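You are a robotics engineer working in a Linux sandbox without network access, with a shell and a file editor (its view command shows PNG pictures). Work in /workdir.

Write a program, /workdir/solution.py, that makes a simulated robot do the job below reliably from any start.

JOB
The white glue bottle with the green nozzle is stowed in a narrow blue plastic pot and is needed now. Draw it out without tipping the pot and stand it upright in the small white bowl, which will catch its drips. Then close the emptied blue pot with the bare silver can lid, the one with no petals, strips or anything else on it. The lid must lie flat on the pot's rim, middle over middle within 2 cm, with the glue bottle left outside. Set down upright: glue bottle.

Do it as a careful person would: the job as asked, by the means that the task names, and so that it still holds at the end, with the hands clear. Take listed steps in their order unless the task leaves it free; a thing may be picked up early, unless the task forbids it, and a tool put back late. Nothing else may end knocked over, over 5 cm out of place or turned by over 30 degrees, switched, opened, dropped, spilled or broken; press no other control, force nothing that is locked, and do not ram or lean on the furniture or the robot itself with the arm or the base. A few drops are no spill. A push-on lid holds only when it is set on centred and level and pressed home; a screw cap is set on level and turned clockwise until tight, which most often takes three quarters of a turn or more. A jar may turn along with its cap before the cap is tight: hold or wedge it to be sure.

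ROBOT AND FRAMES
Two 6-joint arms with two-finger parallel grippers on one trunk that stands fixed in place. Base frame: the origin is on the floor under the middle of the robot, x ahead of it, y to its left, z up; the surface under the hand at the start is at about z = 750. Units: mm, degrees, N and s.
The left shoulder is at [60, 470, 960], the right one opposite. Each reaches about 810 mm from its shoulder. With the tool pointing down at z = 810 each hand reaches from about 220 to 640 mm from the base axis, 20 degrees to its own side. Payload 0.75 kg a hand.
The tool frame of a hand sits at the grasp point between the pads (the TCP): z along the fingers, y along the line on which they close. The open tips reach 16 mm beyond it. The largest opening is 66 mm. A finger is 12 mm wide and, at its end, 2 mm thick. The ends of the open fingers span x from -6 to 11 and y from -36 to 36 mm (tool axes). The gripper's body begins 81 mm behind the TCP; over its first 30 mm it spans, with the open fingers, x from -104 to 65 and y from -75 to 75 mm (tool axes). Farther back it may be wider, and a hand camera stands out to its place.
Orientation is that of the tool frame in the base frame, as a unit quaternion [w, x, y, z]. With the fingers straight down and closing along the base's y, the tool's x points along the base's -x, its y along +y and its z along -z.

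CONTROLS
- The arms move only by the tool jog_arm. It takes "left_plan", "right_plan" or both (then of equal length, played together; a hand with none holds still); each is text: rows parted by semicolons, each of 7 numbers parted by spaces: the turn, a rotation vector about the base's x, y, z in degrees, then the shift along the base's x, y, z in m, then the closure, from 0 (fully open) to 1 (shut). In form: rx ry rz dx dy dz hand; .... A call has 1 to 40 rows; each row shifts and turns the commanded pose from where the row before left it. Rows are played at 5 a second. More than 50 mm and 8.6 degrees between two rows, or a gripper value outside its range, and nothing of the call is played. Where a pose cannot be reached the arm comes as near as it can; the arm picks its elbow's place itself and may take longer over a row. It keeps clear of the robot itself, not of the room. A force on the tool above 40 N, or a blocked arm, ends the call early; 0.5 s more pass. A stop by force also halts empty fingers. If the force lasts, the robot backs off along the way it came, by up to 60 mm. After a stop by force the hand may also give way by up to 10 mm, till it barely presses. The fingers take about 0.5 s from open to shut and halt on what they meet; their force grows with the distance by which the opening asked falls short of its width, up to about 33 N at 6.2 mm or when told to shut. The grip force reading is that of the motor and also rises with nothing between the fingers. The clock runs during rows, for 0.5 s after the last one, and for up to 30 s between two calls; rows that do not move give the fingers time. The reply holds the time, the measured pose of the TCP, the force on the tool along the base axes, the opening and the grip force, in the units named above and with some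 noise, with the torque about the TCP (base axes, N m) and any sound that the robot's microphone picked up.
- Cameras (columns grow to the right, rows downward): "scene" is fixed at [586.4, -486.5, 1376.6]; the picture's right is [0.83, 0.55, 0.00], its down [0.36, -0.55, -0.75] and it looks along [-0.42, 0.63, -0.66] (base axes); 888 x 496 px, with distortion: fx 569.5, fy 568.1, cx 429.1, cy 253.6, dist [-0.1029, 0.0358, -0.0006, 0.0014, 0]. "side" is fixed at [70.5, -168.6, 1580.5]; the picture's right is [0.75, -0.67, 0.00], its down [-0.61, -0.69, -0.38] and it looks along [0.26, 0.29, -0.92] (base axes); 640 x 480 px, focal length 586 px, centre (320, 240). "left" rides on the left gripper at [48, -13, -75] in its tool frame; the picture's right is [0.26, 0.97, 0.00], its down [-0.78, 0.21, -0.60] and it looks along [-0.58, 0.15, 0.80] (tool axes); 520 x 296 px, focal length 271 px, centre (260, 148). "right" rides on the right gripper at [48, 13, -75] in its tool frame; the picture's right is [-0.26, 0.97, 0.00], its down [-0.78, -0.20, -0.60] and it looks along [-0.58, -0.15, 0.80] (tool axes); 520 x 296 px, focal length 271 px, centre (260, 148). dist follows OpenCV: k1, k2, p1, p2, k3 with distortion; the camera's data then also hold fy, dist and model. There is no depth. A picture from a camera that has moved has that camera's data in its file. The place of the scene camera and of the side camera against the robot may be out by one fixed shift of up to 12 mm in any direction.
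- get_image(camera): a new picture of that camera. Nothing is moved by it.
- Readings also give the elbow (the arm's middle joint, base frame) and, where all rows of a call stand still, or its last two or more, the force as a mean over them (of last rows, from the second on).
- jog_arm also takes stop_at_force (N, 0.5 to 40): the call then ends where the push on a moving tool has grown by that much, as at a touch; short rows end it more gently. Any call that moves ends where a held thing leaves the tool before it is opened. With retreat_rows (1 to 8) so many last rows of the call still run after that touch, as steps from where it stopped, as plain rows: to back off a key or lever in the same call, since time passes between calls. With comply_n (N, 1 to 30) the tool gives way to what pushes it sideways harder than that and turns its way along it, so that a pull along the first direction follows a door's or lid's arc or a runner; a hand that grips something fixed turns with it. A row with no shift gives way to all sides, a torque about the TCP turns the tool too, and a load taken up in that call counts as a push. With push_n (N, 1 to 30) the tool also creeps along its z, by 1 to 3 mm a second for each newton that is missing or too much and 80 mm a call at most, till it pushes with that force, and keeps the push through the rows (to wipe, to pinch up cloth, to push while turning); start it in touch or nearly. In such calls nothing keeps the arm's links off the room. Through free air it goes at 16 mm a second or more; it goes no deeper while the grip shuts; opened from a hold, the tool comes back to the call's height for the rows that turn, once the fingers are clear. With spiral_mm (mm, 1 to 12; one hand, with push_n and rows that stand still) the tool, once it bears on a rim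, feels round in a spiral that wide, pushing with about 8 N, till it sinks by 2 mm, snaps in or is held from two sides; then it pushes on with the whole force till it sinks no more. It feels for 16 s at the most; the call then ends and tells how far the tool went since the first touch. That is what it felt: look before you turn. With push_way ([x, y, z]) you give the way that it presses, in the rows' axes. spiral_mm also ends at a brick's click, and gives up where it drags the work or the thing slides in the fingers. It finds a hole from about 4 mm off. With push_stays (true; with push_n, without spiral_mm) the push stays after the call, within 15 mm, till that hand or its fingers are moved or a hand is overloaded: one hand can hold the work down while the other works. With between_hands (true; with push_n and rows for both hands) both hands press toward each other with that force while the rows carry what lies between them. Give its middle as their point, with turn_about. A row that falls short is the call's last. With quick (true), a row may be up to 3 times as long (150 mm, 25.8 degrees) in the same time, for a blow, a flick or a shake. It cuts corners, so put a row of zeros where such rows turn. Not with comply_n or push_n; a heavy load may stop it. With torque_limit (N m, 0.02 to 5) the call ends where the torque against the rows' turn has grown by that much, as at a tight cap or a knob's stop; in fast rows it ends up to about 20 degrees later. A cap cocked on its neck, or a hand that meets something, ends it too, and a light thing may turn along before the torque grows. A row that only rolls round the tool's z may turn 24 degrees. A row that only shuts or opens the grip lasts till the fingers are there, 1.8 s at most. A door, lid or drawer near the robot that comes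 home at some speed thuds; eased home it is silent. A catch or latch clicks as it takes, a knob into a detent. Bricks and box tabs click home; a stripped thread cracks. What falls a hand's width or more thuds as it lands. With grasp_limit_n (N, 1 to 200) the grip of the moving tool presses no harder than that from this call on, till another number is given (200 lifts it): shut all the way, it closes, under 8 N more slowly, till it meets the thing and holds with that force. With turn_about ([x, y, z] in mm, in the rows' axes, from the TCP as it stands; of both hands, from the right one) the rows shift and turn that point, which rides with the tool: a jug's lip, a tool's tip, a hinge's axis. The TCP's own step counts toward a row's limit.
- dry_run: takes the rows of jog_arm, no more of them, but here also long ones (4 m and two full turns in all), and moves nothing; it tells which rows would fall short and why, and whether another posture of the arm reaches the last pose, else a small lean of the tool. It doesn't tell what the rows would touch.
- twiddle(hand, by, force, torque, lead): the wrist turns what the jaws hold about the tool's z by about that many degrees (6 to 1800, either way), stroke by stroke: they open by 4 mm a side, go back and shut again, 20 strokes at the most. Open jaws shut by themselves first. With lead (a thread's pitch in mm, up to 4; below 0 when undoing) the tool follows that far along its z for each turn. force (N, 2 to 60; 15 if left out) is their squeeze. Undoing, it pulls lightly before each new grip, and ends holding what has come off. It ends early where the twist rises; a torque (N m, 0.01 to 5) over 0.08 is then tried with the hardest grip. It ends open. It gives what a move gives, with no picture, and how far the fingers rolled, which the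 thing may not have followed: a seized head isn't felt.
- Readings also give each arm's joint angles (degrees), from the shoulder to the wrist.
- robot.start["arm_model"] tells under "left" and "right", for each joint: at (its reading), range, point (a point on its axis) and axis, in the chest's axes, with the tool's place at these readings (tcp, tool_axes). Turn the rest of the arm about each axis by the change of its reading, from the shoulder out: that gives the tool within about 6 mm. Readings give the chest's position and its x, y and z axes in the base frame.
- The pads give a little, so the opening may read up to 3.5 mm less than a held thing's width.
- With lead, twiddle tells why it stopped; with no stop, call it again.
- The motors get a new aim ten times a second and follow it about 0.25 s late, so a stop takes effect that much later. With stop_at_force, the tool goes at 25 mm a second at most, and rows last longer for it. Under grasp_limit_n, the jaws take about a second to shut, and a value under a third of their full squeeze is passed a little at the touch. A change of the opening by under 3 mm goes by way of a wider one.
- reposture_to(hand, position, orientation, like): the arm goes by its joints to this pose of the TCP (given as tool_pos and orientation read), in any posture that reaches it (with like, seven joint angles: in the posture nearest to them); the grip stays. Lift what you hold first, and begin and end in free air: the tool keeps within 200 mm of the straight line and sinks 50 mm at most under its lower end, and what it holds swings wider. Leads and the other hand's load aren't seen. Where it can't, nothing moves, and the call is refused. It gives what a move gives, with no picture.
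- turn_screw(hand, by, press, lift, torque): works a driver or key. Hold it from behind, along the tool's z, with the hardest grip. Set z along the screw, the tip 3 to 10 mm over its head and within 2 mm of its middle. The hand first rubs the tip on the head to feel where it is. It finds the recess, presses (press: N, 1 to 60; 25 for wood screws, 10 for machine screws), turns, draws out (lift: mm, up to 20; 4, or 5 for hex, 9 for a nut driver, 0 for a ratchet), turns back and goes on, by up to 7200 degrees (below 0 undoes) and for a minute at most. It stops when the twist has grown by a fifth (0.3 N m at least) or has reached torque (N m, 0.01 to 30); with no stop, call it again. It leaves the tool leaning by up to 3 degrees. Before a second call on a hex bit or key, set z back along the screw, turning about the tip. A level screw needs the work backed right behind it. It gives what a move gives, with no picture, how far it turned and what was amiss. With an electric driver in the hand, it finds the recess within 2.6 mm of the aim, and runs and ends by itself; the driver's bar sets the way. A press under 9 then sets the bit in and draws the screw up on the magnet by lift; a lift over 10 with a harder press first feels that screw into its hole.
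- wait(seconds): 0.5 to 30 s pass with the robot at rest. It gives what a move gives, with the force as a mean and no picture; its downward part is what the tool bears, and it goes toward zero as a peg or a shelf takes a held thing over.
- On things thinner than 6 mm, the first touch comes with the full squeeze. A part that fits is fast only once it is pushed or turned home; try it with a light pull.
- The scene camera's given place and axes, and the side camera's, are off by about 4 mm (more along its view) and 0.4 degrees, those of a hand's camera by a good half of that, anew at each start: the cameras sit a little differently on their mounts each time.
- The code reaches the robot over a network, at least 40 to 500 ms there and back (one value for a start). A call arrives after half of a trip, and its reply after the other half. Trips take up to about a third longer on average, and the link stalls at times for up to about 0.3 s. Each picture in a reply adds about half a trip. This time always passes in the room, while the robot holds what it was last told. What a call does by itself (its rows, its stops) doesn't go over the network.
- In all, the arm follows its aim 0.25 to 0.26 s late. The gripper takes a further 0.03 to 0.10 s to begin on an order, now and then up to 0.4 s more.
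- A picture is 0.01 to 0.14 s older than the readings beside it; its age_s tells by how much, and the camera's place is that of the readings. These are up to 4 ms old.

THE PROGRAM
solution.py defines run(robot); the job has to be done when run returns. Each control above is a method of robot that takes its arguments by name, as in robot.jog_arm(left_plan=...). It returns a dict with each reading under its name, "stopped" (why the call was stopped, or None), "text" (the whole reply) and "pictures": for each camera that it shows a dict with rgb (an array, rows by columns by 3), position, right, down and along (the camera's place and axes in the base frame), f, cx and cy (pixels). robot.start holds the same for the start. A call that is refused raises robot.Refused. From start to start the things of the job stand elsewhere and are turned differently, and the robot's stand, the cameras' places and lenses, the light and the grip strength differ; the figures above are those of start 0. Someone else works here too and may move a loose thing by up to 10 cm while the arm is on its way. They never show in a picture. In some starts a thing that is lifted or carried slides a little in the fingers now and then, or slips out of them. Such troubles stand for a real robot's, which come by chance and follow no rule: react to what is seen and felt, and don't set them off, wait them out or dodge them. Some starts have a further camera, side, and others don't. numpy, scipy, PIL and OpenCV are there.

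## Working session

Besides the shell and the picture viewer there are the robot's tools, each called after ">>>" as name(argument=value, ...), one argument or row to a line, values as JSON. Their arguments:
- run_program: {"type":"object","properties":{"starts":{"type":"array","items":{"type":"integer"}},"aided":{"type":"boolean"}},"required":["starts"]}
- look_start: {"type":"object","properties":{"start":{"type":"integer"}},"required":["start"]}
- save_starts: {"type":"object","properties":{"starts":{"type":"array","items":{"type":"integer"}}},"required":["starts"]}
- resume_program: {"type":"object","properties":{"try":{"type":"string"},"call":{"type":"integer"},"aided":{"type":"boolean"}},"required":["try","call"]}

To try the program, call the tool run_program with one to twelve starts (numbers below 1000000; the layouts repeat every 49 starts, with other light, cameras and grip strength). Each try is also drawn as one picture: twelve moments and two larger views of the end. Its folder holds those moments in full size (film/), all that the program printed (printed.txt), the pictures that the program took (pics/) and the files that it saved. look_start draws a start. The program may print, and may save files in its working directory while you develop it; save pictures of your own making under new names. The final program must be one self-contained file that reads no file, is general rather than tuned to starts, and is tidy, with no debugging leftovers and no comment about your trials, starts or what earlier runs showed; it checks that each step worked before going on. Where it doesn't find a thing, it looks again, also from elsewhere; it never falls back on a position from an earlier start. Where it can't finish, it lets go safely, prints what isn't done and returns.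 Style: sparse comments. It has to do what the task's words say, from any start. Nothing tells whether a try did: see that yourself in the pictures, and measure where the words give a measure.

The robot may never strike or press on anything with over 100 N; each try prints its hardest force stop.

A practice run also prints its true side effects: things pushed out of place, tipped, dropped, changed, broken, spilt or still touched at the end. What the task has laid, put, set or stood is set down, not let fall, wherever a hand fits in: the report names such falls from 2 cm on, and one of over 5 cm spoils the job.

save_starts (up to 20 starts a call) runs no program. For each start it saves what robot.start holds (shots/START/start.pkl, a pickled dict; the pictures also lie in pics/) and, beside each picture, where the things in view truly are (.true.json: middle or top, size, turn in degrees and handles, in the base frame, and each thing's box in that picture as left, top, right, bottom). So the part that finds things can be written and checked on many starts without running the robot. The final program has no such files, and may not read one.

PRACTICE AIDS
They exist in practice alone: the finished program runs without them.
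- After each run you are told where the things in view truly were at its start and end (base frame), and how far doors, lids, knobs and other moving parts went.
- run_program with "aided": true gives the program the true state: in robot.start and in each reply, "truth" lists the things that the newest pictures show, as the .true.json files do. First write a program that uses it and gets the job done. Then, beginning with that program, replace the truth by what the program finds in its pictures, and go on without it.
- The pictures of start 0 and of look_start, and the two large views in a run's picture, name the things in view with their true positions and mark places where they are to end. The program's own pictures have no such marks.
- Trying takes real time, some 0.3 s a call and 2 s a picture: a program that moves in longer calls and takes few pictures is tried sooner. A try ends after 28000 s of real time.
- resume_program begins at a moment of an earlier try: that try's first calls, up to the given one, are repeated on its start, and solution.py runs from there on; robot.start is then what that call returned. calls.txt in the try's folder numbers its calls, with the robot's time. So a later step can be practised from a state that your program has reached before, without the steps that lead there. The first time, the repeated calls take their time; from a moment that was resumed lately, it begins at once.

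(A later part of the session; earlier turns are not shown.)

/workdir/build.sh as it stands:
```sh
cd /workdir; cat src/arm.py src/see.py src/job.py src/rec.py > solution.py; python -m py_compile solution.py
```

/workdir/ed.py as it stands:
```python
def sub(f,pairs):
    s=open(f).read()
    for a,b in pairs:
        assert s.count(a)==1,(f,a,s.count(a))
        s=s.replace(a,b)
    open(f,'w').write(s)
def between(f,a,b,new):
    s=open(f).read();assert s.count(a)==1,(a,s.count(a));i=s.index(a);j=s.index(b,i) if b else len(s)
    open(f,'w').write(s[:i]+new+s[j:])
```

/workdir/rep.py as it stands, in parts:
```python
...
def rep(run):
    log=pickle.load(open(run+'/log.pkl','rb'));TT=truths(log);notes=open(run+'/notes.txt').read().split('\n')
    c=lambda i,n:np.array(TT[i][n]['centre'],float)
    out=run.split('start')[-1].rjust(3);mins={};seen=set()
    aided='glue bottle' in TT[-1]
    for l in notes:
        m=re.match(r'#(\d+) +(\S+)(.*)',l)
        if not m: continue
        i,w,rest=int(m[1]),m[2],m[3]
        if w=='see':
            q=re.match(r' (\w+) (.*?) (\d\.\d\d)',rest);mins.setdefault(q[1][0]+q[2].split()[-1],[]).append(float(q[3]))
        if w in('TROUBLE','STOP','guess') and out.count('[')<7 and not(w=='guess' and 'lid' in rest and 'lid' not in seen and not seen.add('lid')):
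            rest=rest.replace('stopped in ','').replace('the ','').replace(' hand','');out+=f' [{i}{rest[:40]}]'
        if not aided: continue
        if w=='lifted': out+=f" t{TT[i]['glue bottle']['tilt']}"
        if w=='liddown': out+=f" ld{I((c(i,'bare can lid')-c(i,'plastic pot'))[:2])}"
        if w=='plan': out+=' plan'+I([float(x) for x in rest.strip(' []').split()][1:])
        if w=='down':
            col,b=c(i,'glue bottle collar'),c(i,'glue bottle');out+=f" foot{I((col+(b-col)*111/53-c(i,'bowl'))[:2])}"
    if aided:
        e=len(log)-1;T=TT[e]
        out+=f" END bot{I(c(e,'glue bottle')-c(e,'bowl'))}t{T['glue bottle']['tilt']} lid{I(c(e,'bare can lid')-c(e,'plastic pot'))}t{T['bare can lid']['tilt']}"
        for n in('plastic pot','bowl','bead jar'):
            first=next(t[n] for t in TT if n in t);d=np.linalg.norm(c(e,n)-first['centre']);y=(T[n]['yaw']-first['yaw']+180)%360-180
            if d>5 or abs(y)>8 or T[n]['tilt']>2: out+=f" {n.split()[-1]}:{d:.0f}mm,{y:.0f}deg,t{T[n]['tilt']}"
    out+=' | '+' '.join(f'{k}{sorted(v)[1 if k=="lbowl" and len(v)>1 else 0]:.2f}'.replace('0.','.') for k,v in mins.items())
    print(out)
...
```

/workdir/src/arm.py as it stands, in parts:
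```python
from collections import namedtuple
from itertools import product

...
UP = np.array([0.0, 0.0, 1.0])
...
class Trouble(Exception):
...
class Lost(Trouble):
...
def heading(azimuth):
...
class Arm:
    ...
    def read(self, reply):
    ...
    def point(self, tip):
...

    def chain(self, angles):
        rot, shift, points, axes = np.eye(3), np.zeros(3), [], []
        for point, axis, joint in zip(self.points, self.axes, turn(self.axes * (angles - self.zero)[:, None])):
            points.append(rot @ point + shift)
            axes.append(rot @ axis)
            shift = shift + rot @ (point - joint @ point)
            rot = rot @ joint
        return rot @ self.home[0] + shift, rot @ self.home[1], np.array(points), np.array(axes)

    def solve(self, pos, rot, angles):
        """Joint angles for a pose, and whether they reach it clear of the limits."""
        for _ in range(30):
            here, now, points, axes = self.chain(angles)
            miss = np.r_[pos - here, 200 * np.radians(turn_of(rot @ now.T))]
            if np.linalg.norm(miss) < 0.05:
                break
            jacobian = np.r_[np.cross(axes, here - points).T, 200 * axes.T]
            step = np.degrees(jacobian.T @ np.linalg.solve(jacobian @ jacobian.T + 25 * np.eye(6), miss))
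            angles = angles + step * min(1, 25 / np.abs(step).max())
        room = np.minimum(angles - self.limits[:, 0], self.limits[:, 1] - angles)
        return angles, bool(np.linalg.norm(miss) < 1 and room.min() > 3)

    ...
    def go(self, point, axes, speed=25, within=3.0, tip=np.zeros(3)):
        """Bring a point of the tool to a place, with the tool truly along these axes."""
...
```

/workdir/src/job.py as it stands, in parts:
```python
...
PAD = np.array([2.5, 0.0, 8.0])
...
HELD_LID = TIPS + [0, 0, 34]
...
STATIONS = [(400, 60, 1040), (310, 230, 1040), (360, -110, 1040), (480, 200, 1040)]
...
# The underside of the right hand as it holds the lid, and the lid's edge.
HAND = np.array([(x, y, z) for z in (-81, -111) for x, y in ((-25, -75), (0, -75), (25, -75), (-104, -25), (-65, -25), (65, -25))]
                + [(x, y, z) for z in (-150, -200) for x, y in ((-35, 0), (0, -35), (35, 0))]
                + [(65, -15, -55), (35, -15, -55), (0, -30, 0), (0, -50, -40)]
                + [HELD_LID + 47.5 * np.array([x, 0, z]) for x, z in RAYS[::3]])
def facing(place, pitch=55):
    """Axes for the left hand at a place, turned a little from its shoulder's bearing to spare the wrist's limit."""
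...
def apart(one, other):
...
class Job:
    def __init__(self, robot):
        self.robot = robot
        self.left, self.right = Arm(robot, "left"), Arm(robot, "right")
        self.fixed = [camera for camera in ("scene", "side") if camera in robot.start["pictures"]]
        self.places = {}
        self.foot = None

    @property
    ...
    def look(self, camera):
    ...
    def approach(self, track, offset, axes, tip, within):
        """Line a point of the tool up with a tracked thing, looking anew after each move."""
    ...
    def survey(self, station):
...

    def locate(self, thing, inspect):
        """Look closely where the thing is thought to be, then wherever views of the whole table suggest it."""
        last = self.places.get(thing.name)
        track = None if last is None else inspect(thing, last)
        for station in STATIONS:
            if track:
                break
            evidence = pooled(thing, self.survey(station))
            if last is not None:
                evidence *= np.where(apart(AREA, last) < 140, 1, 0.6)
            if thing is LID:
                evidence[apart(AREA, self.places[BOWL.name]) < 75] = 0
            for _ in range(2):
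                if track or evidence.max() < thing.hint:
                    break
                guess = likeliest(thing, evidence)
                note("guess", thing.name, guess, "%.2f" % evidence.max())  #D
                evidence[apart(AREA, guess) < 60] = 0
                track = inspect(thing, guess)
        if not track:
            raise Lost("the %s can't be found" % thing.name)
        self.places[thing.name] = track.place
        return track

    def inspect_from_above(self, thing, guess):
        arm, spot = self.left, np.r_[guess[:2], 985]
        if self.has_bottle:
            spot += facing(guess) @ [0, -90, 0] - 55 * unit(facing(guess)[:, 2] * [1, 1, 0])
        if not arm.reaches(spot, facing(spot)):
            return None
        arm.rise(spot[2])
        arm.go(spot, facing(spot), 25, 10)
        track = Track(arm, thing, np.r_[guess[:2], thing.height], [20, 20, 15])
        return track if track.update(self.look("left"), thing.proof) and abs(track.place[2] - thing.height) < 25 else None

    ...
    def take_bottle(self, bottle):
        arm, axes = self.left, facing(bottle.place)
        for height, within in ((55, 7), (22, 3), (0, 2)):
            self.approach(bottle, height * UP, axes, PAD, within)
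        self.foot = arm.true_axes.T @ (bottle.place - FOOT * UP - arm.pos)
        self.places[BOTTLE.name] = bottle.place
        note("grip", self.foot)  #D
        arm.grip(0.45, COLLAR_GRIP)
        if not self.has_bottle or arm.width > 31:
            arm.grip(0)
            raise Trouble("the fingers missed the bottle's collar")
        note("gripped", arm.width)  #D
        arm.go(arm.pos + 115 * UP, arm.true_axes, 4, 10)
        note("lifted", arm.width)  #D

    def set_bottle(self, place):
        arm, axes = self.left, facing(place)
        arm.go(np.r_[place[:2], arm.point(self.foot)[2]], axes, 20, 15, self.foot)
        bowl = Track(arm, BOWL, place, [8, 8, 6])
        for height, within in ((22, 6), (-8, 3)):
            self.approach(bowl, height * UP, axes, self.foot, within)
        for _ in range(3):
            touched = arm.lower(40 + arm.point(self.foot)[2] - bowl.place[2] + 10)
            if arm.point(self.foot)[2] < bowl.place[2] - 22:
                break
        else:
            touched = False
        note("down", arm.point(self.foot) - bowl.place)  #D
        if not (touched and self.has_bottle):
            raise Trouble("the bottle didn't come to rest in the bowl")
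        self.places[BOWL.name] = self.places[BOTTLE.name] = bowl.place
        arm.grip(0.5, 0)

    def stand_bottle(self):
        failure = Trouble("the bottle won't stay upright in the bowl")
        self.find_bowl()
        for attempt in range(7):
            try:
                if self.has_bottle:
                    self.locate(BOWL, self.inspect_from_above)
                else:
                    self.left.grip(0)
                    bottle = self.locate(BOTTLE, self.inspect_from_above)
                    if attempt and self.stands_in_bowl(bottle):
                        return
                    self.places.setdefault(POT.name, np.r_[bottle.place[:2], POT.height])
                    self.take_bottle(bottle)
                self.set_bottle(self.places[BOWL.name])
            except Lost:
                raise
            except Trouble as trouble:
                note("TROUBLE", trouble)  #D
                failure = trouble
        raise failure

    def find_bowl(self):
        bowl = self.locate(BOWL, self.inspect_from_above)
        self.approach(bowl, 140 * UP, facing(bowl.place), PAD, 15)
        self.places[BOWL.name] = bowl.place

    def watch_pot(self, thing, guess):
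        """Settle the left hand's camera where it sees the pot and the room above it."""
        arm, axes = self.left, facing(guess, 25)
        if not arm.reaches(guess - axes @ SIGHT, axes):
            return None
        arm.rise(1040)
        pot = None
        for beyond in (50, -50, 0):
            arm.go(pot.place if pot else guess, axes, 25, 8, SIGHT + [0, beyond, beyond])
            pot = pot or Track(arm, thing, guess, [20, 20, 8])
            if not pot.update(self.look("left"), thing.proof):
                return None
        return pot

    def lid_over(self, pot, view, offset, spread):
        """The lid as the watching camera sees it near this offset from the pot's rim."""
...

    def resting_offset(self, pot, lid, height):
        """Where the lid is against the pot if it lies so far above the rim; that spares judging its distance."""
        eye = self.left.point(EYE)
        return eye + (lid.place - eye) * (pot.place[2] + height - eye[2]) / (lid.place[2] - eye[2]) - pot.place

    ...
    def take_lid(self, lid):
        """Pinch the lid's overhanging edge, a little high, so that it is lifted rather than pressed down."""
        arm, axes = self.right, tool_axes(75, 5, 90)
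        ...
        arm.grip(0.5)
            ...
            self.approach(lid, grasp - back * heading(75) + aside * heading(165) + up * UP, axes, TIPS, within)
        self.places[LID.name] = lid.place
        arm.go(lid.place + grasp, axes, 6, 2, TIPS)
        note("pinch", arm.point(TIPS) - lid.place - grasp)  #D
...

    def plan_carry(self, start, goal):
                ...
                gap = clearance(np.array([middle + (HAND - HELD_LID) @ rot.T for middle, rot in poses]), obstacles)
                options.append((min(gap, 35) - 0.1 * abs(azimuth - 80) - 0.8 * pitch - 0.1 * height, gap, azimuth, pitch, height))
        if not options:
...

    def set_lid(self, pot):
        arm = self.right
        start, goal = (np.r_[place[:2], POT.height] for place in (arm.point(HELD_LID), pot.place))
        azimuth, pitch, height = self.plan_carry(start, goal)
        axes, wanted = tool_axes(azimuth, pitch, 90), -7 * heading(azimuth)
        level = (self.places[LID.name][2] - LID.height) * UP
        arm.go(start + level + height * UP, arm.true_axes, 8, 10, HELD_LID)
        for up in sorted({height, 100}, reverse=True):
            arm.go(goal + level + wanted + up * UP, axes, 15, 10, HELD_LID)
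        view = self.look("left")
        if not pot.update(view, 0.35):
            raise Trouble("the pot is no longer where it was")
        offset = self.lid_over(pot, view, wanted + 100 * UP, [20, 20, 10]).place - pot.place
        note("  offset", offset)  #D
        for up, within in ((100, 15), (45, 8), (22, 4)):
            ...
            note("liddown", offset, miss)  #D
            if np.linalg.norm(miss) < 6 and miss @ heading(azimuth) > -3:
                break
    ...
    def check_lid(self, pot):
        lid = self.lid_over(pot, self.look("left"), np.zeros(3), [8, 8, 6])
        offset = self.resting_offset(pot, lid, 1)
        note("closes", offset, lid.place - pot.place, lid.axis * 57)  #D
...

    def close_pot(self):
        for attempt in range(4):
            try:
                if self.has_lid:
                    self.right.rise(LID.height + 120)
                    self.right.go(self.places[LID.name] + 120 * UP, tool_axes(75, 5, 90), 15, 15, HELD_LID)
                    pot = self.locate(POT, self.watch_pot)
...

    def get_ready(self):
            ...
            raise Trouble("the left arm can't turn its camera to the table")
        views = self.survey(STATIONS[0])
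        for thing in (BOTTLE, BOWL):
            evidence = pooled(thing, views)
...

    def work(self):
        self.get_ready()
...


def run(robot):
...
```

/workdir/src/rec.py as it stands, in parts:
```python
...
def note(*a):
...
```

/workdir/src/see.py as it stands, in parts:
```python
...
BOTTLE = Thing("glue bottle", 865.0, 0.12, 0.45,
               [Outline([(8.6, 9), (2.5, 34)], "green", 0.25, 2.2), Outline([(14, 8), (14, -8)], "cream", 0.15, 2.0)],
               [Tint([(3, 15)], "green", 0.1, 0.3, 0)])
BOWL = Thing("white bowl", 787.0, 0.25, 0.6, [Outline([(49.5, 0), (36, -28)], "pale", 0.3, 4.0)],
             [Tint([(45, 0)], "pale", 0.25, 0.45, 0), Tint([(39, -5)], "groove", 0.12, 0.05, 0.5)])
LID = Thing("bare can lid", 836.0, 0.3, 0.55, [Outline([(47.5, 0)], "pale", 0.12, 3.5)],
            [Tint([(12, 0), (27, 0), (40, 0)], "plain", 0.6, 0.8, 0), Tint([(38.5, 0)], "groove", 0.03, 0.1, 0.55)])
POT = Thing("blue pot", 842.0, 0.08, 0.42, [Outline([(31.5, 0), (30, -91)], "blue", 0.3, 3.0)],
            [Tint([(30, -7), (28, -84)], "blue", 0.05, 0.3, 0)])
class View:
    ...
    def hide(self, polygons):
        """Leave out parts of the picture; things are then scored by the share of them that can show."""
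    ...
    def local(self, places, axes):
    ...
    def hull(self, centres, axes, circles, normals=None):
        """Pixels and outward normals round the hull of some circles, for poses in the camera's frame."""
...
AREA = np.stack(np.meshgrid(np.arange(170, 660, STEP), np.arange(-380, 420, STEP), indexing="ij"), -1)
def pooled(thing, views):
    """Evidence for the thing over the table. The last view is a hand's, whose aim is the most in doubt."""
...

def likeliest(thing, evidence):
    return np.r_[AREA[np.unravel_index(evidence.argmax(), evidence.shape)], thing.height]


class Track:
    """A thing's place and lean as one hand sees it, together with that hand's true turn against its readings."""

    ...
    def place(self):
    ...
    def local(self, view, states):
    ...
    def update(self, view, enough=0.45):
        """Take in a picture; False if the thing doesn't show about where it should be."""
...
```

>>> run_program(
  starts=[3,4,2,14],
  aided=true,
)

```text
start 3: the program ran to its end; ended at 299 s after 120 calls; force stops 0; side effects: clean lid is still touched; picture: runs/014_start3/film.png
truly, at the start (base frame, mm): glue bottle middle [520.0, -10.0, 812.0], turned -90.0 degrees; bead bowl top [313.0, 139.0, 757.0], turned 110.0 degrees; bare can lid middle [430.0, -210.0, 836.0], turned -90.0 degrees; plastic pot middle [520.0, -10.0, 796.0], turned -90.0 degrees; bowl middle [313.0, 139.0, 769.0], turned 110.0 degrees; glue nozzle middle [520.0, -10.0, 883.0], turned to 180.0 degrees (shut 0.0, open 180.0); bead jar middle [430.0, -210.0, 792.0], turned -90.0 degrees; glue bottle collar middle [520.0, -10.0, 865.0], turned -90.0 degrees; hot glue stick middle [581.0, 338.0, 884.0], slid to 0.0 (shut 0.0, open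 44.0); glue gun switch middle [620.0, 345.0, 907.0], slid to 0.0 (shut 0.0, open 12.0); paper rose middle [651.0, 70.0, 802.0], turned -90.0 degrees; glue gun middle [671.0, 354.0, 838.0], turned 10.0 degrees; paper scrap middle [674.0, 100.0, 790.0]; paper scrap middle [692.0, 75.0, 790.0]; battery pack middle [650.0, 350.0, 761.0], turned 10.0 degrees; tassel stand middle [722.0, 67.0, 838.0], turned -90.0 degrees
truly, at the end (base frame, mm): glue bottle middle [315.0, 138.0, 815.0], turned -96.0 degrees; bead bowl top [313.0, 138.0, 757.0], turned 110.0 degrees; bare can lid middle [507.0, 12.0, 952.0], turned -142.0 degrees; plastic pot middle [520.0, -10.0, 796.0], turned -90.0 degrees; glue nozzle middle [315.0, 138.0, 886.0], turned to 180.0 degrees (shut 0.0, open 180.0); glue bottle collar middle [315.0, 138.0, 868.0], turned -96.0 degrees; paper rose middle [651.0, 70.0, 802.0], turned -90.0 degrees; bead jar middle [430.0, -210.0, 792.0], turned -90.0 degrees; bowl middle [313.0, 138.0, 769.0], turned 110.0 degrees; paper scrap middle [674.0, 100.0, 790.0]; paper scrap middle [692.0, 75.0, 790.0]; paper sheet middle [633.0, -149.0, 750.0]; paper rose middle [716.0, -54.0, 801.0], turned -90.0 degrees; tassel stand middle [722.0, 67.0, 838.0], turned -90.0 degrees; pencil middle [747.0, -90.0, 793.0], turned 68.0 degrees; wiping cloth middle [699.0, 153.0, 751.0]
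truly, parts that move: glue nozzle turns from 0 (shut) to 180 (open) degrees: 180 at the start, 180 to 180 on the way, 180 at the end; hot glue stick slides from 0 (shut) to 44 (open) mm: 0 at the start, 0 to 0 on the way, 0 at the end; glue gun switch slides from 0 (shut) to 12 (open) mm: 0 at the start, 0 to 0 on the way, 0 at the end; glue gun trigger slides from 0 (shut) to 10 (open) mm: -0 at the start, -0 to -0 on the way, -0 at the end
Not done: the pot is no longer where it was

start 4: the program ran to its end; ended at 251 s after 110 calls; force stops 0; side effects: clean lid is still touched; picture: runs/014_start4/film.png
truly, at the start (base frame, mm): glue bottle middle [520.0, 90.0, 812.0], turned -90.0 degrees; bead bowl top [303.0, 103.0, 757.0], turned 98.0 degrees; bare can lid middle [430.0, -110.0, 836.0], turned -90.0 degrees; plastic pot middle [520.0, 90.0, 796.0], turned -90.0 degrees; glue nozzle middle [520.0, 90.0, 883.0], turned to 180.0 degrees (shut 0.0, open 180.0); glue bottle collar middle [520.0, 90.0, 865.0], turned -90.0 degrees; bowl middle [303.0, 103.0, 769.0], turned 98.0 degrees; bead jar middle [430.0, -110.0, 792.0], turned -90.0 degrees; hot glue stick middle [581.0, 438.0, 884.0], slid to 0.0 (shut 0.0, open 44.0); paper rose middle [651.0, 170.0, 802.0], turned -90.0 degrees; paper scrap middle [674.0, 200.0, 790.0]; paper scrap middle [692.0, 175.0, 790.0]; tassel stand middle [722.0, 167.0, 838.0], turned -90.0 degrees; glue gun middle [671.0, 454.0, 838.0], turned 10.0 degrees; wiping cloth middle [699.0, 253.0, 751.0]; glue gun trigger middle [666.0, 453.0, 849.0], slid to -0.0 (shut 0.0, open 10.0)
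truly, at the end (base frame, mm): glue bottle middle [305.0, 97.0, 815.0], turned -105.0 degrees; bead bowl top [304.0, 101.0, 757.0], turned 98.0 degrees; bare can lid middle [498.0, 78.0, 937.0], turned -138.0 degrees; plastic pot middle [520.0, 90.0, 796.0], turned -90.0 degrees; glue nozzle middle [305.0, 97.0, 886.0], turned to 180.0 degrees (shut 0.0, open 180.0); glue bottle collar middle [305.0, 97.0, 868.0], turned -105.0 degrees; bead jar middle [430.0, -110.0, 792.0], turned -90.0 degrees; bowl middle [304.0, 101.0, 769.0], turned 98.0 degrees; paper rose middle [651.0, 170.0, 802.0], turned -90.0 degrees; paper sheet middle [633.0, -49.0, 750.0]; paper rose middle [716.0, 46.0, 801.0], turned -90.0 degrees; paper scrap middle [674.0, 200.0, 790.0]; paper scrap middle [692.0, 175.0, 790.0]; tassel stand middle [722.0, 167.0, 838.0], turned -90.0 degrees; pencil middle [747.0, 10.0, 793.0], turned 68.0 degrees; can lid with two petals middle [710.0, -119.0, 791.0], turned -90.0 degrees
truly, parts that move: glue nozzle turns from 0 (shut) to 180 (open) degrees: 180 at the start, 180 to 180 on the way, 180 at the end; hot glue stick slides from 0 (shut) to 44 (open) mm: 0 at the start, 0 to 0 on the way, 0 at the end; glue gun trigger slides from 0 (shut) to 10 (open) mm: -0 at the start, -0 to -0 on the way, -0 at the end
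Not done: the pot is no longer where it was

start 2: the program ran to its end; ended at 274 s after 119 calls; force stops 0; side effects: none; picture: runs/014_start2/film.png
truly, at the start (base frame, mm): glue bottle middle [470.0, -10.0, 812.0], turned -90.0 degrees; bead bowl top [247.0, 5.0, 757.0], turned -54.0 degrees; bare can lid middle [380.0, -210.0, 836.0], turned -90.0 degrees; plastic pot middle [470.0, -10.0, 796.0], turned -90.0 degrees; glue nozzle middle [470.0, -10.0, 883.0], turned to 180.0 degrees (shut 0.0, open 180.0); glue bottle collar middle [470.0, -10.0, 865.0], turned -90.0 degrees; bead jar middle [380.0, -210.0, 792.0], turned -90.0 degrees; bowl middle [247.0, 5.0, 769.0], turned -54.0 degrees; paper rose middle [601.0, 70.0, 802.0], turned -90.0 degrees; hot glue stick middle [531.0, 338.0, 884.0], slid to 0.0 (shut 0.0, open 44.0); paper scrap middle [624.0, 100.0, 790.0]; glue gun switch middle [570.0, 345.0, 907.0], slid to 0.0 (shut 0.0, open 12.0); paper scrap middle [642.0, 75.0, 790.0]; tassel stand middle [672.0, 67.0, 838.0], turned -90.0 degrees; paper sheet middle [583.0, -149.0, 750.0]; paper rose middle [666.0, -54.0, 801.0], turned -90.0 degrees
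truly, at the end (base frame, mm): glue bottle middle [247.0, 4.0, 815.0], turned -108.0 degrees; bead bowl top [247.0, 5.0, 757.0], turned -54.0 degrees; bare can lid middle [474.0, -17.0, 843.0], turned -55.0 degrees; plastic pot middle [474.0, -8.0, 796.0], turned -91.0 degrees; glue nozzle middle [247.0, 4.0, 886.0], turned to 180.0 degrees (shut 0.0, open 180.0); paper rose middle [666.0, -54.0, 801.0], turned -90.0 degrees; paper sheet middle [583.0, -149.0, 750.0]; glue bottle collar middle [247.0, 4.0, 868.0], turned -108.0 degrees; bead jar middle [380.0, -210.0, 792.0], turned -90.0 degrees; paper rose middle [601.0, 70.0, 802.0], turned -90.0 degrees; pencil middle [697.0, -90.0, 793.0], turned 68.0 degrees; can lid with two petals middle [660.0, -219.0, 791.0], turned -90.0 degrees; tassel stand middle [672.0, 67.0, 838.0], turned -90.0 degrees; paper petal middle [694.0, -194.0, 801.0]; paper scrap middle [642.0, 75.0, 790.0]; paper scrap middle [722.0, -123.0, 790.0]
truly, parts that move: glue nozzle turns from 0 (shut) to 180 (open) degrees: 180 at the start, 180 to 180 on the way, 180 at the end; hot glue stick slides from 0 (shut) to 44 (open) mm: 0 at the start, 0 to 0 on the way, 0 at the end; glue gun switch slides from 0 (shut) to 12 (open) mm: 0 at the start, 0 to 0 on the way, 0 at the end; glue gun trigger slides from 0 (shut) to 10 (open) mm: -0 at the start, -0 to -0 on the way, -0 at the end

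start 14: the program ran to its end; ended at 235 s after 125 calls; force stops 0; side effects: none; picture: runs/014_start14/film.png
truly, at the start (base frame, mm): glue bottle middle [470.0, 40.0, 812.0], turned -90.0 degrees; bead bowl top [333.0, 222.0, 757.0], turned -50.0 degrees; bare can lid middle [380.0, -160.0, 836.0], turned -90.0 degrees; plastic pot middle [470.0, 40.0, 796.0], turned -90.0 degrees; bead jar middle [380.0, -160.0, 792.0], turned -90.0 degrees; glue nozzle middle [470.0, 40.0, 883.0], turned to 180.0 degrees (shut 0.0, open 180.0); glue bottle collar middle [470.0, 40.0, 865.0], turned -90.0 degrees; bowl middle [333.0, 222.0, 769.0], turned -50.0 degrees; hot glue stick middle [531.0, 388.0, 884.0], slid to 0.0 (shut 0.0, open 44.0); glue gun switch middle [571.0, 395.0, 907.0], slid to 0.0 (shut 0.0, open 12.0); glue gun middle [621.0, 404.0, 838.0], turned 10.0 degrees; paper rose middle [601.0, 120.0, 802.0], turned -90.0 degrees; paper sheet middle [583.0, -99.0, 750.0]; paper scrap middle [624.0, 150.0, 790.0]; paper scrap middle [642.0, 125.0, 790.0]; tassel stand middle [672.0, 117.0, 838.0], turned -90.0 degrees
truly, at the end (base frame, mm): glue bottle middle [341.0, 220.0, 815.0], turned -78.0 degrees; bead bowl top [334.0, 220.0, 757.0], turned -49.0 degrees; bare can lid middle [470.0, 28.0, 843.0], turned -55.0 degrees; plastic pot middle [471.0, 40.0, 796.0], turned -90.0 degrees; glue nozzle middle [341.0, 220.0, 886.0], turned to 180.0 degrees (shut 0.0, open 180.0); glue bottle collar middle [341.0, 220.0, 868.0], turned -78.0 degrees; bead jar middle [380.0, -160.0, 792.0], turned -90.0 degrees; paper sheet middle [583.0, -99.0, 750.0]; paper rose middle [666.0, -4.0, 801.0], turned -90.0 degrees; paper rose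 middle [601.0, 120.0, 802.0], turned -90.0 degrees; can lid with two petals middle [659.0, -169.0, 791.0], turned -90.0 degrees; pencil middle [697.0, -40.0, 793.0], turned 68.0 degrees; paper petal middle [694.0, -144.0, 801.0]; tassel stand middle [672.0, 117.0, 838.0], turned -90.0 degrees; paper petal middle [703.0, -166.0, 802.0]; paper scrap middle [722.0, -73.0, 790.0]
truly, parts that move: glue nozzle turns from 0 (shut) to 180 (open) degrees: 180 at the start, 180 to 180 on the way, 180 at the end; hot glue stick slides from 0 (shut) to 44 (open) mm: 0 at the start, 0 to 0 on the way, 0 at the end; glue gun switch slides from 0 (shut) to 12 (open) mm: 0 at the start, 0 to 0 on the way, 0 at the end; glue gun trigger slides from 0 (shut) to 10 (open) mm: -0 at the start, -0 to -0 on the way, -0 at the end
```

```bash
cd /workdir; python rep.py 014
```

```text
  2 t1 foot(0,-2) plan(32,110,4,100) ld(-2,-5) ld(1,-9) END bot(0,-1,46)t0 lid(0,-9,47)t0 | lbowl.71 lbottle.63 rlid.52 lpot.38 llid.76
  3 t1 foot(1,0) plan(32,20,4,100) [90 pot is no longer where it was] plan(34,20,4,100) [100 pot is no longer where it was] plan(33,20,4,100) [110 pot is no longer where it was] plan(34,20,4,100) [120 pot is no longer where it was] END bot(2,0,46)t0 lid(-13,22,155)t2 | lbowl.82 lbottle.68 rlid.52 lpot.17
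  4 t2 foot(0,-3) plan(9,90,10,100) [79 pot is no longer where it was] plan(9,90,10,100) [89 pot is no longer where it was] plan(9,30,4,100) [99 pot is no longer where it was] plan(9,30,4,100) [110 pot is no longer where it was] END bot(1,-4,46)t0 lid(-22,-12,141)t6 | lbowl.84 lbottle.61 rlid.59 lpot.15
 14 t2 foot(8,-1) plan(27,110,4,100) ld(1,-6) ld(-1,-12) END bot(7,0,46)t0 lid(-1,-12,47)t0 | lbowl.54 lbottle.64 rlid.61 lpot.51 llid.69
```

```bash
cd /workdir; grep -h "blue pot\|offset\|liddown\|closes" runs/014_start14/notes.txt | sed 's/  */ /g' | cut -c1-110; python - <<'E'
import subprocess,re
def idx(run,pat): return [re.match(r'#(\d+)',l)[1] for l in open(f'runs/{run}/notes.txt') if pat in l]
a=idx('014_start3','see left blue');b=idx('014_start4','see left blue');c=idx('014_start14','see left blue');d=idx('014_start14','liddown')
subprocess.run(['python','fits.py','3','0.5',f'014_start3:{a[2]},{a[3]}',f'014_start4:{b[3]}',f'014_start14:{c[3]},{d[0]},{d[1]}'])
E
```

```text
#63 see left blue pot 0.57 [425.6 16.9 846.7 0. -0. -1.8 -1.9 -2.2] way 0
#65 see left blue pot 0.52 [436.8 11.6 850.8 0. -0. 0.1 -1.9 -3.9] way 146
#67 see left blue pot 0.54 [436.9 12.8 851.1 0. -0. 0.5 -1.3 -4.4] way 66
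#82 see left blue pot 0.51 [437.3 13.2 851. 0. -0. 0.4 -1.2 -4.4] way 0
#82 offset [-33.1 -29.4 95. ]
#86 offset [ 3.7 -10.6 97.4]
#88 offset [ 4.5 -7.4 43.2]
#90 offset [ 2.4 -7.8 21.6]
#105 liddown [ 2.5 -8.2 -6.9] [ 4.1 -2.3 -0. ]
#118 liddown [ 1.7 -13.9 -7.1] [ 5. 3.2 -0. ]
#125 closes [-1.8 -9.9 1. ] [ -0.6 -11.1 -1.7] [-2.5 1.3 56.9]
```

View /workdir/v/a.png

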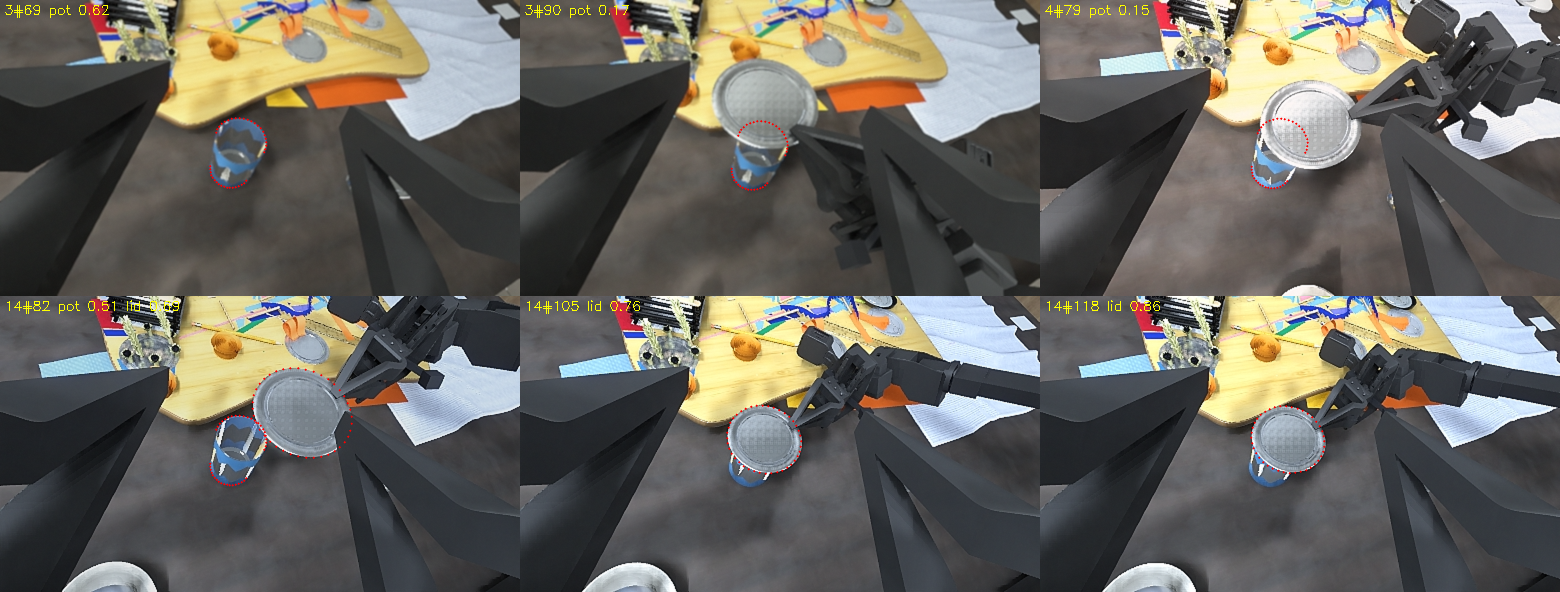

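```bash
cd /workdir; python - <<'E'
from ed import *
f='src/job.py'
between(f,"    def locate(","    def inspect_from_above",'''    def guesses(self, thing, views):
        """The likeliest places of a thing in views of the whole table, best first."""
        evidence = pooled(thing, views)
        if thing.name in self.places:
            evidence *= np.where(apart(AREA, self.places[thing.name]) < 140, 1, 0.6)
        if thing is LID:
            evidence[apart(AREA, self.places[BOWL.name]) < 75] = 0
        found = []
        while len(found) < 2 and evidence.max() > thing.hint:
            found.append(np.r_[AREA[np.unravel_index(evidence.argmax(), evidence.shape)], thing.height])
            note("survey", thing.name, found[-1], "%.2f" % evidence.max())  #D
            evidence[apart(AREA, found[-1]) < 60] = 0
        return found

    def take_stock(self, *things):
        views = self.survey(STATIONS[0])
        for thing in things:
            for guess in self.guesses(thing, views)[:1]:
                self.places[thing.name] = guess

    def locate(self, thing, inspect):
        """Look closely where the thing is thought to be, then wherever fresh views from other sides suggest it."""
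        fresh = (guess for station in STATIONS for guess in self.guesses(thing, self.survey(station)))
        for guess in chain([self.places[thing.name]] if thing.name in self.places else [], fresh):
            track = inspect(thing, guess)
            if track:
                self.places[thing.name] = guess
                return track
            note("guess", thing.name, guess, "failed")  #D
        raise Lost("the %s can't be found" % thing.name)

''')
sub(f,[("        self.places[BOTTLE.name] = bottle.place\n",""),
("""        self.places[BOWL.name] = self.places[BOTTLE.name] = bowl.place
""","""        self.places[BOTTLE.name] = self.places[BOWL.name]
"""),
("""        self.find_bowl()
""","""        self.take_stock(BOTTLE, BOWL)
        bowl = self.locate(BOWL, self.inspect_from_above)
        self.approach(bowl, 140 * UP, facing(bowl.place), PAD, 15)
"""),
("                    self.locate(BOWL, self.inspect_from_above)\n","                    bowl = self.locate(BOWL, self.inspect_from_above)\n"),
("np.r_[bottle.place[:2], POT.height]","np.r_[self.places[BOTTLE.name][:2], POT.height]"),
("self.set_bottle(self.places[BOWL.name])","self.set_bottle(bowl.place)"),
("        self.places[LID.name] = lid.place\n","        self.right_shift = lid.place - self.places[LID.name]\n"),
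("        self.foot = None\n","        self.foot = self.right_shift = None\n"),
("""        start, goal = (np.r_[place[:2], POT.height] for place in (arm.point(HELD_LID), pot.place))
""","""        start, goal = np.r_[self.places[LID.name][:2], POT.height], self.places[POT.name]
"""),
("""        level = (self.places[LID.name][2] - LID.height) * UP
        arm.go(start + level + height * UP, arm.true_axes, 8, 10, HELD_LID)
""","""        arm.go(start + self.right_shift + height * UP, arm.true_axes, 8, 10, HELD_LID)
"""),
("goal + level + wanted","goal + self.right_shift + wanted"),
("""        if not pot.update(view, 0.35):
            raise Trouble("the pot is no longer where it was")
        offset = self.lid_over(pot, view, wanted + 100 * UP, [20, 20, 10]).place - pot.place
""","""        lid = self.lid_over(pot, view, wanted + 100 * UP, [15, 15, 10])
        self.check_pot(pot, lid, view)
        offset = lid.place - pot.place
"""),
("np.linalg.norm(miss) < 6 and miss @ heading(azimuth) > -3","np.linalg.norm(miss) < 6.5 and miss @ heading(azimuth) > -4.5"),
("""        lid = self.lid_over(pot, self.look("left"), np.zeros(3), [8, 8, 6])
""","""        view = self.look("left")
        lid = self.lid_over(pot, view, np.zeros(3), [8, 8, 6])
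        self.check_pot(pot, lid, view)
"""),
("    def resting_offset",'''    def check_pot(self, pot, lid, view):
        view.hide([view.hull(*lid.local(view, lid.state), [(52, 0)])[0]])
        if not pot.update(view, 0.35):
            raise Trouble("the pot is no longer where it was")

    def resting_offset'''),
("self.right.go(self.places[LID.name] + 120 * UP","self.right.go(self.places[LID.name] + self.right_shift + 120 * UP"),
("    def close_pot(self):\n","    def close_pot(self):\n        self.take_stock(POT, LID)\n"),
("(-104, -25), (-65, -25), (65, -25))]","(-104, -25), (-65, -25), (65, -8))]"),
("[(65, -15, -55), (35, -15, -55),","[(65, -8, -55), (35, -8, -55),"),
("0.1 * abs(azimuth - 80)","0.2 * abs(azimuth - 85)"),
])
between(f,"    def find_bowl","    def watch_pot","")
between(f,"        views = self.survey(STATIONS[0])\n        for thing in (BOTTLE, BOWL)","    def work","\n")
between('src/see.py',"def likeliest","class Track","")
sub('src/arm.py',[("import product","import chain, product"),("def chain(","def forward(")])
s=open('src/arm.py').read().replace('self.chain(','self.forward(');open('src/arm.py','w').write(s)
sub('rep.py',[(" and not(w=='guess' and 'lid' in rest and 'lid' not in seen and not seen.add('lid'))","")])
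E
sh build.sh
```

```text
(no output)
```

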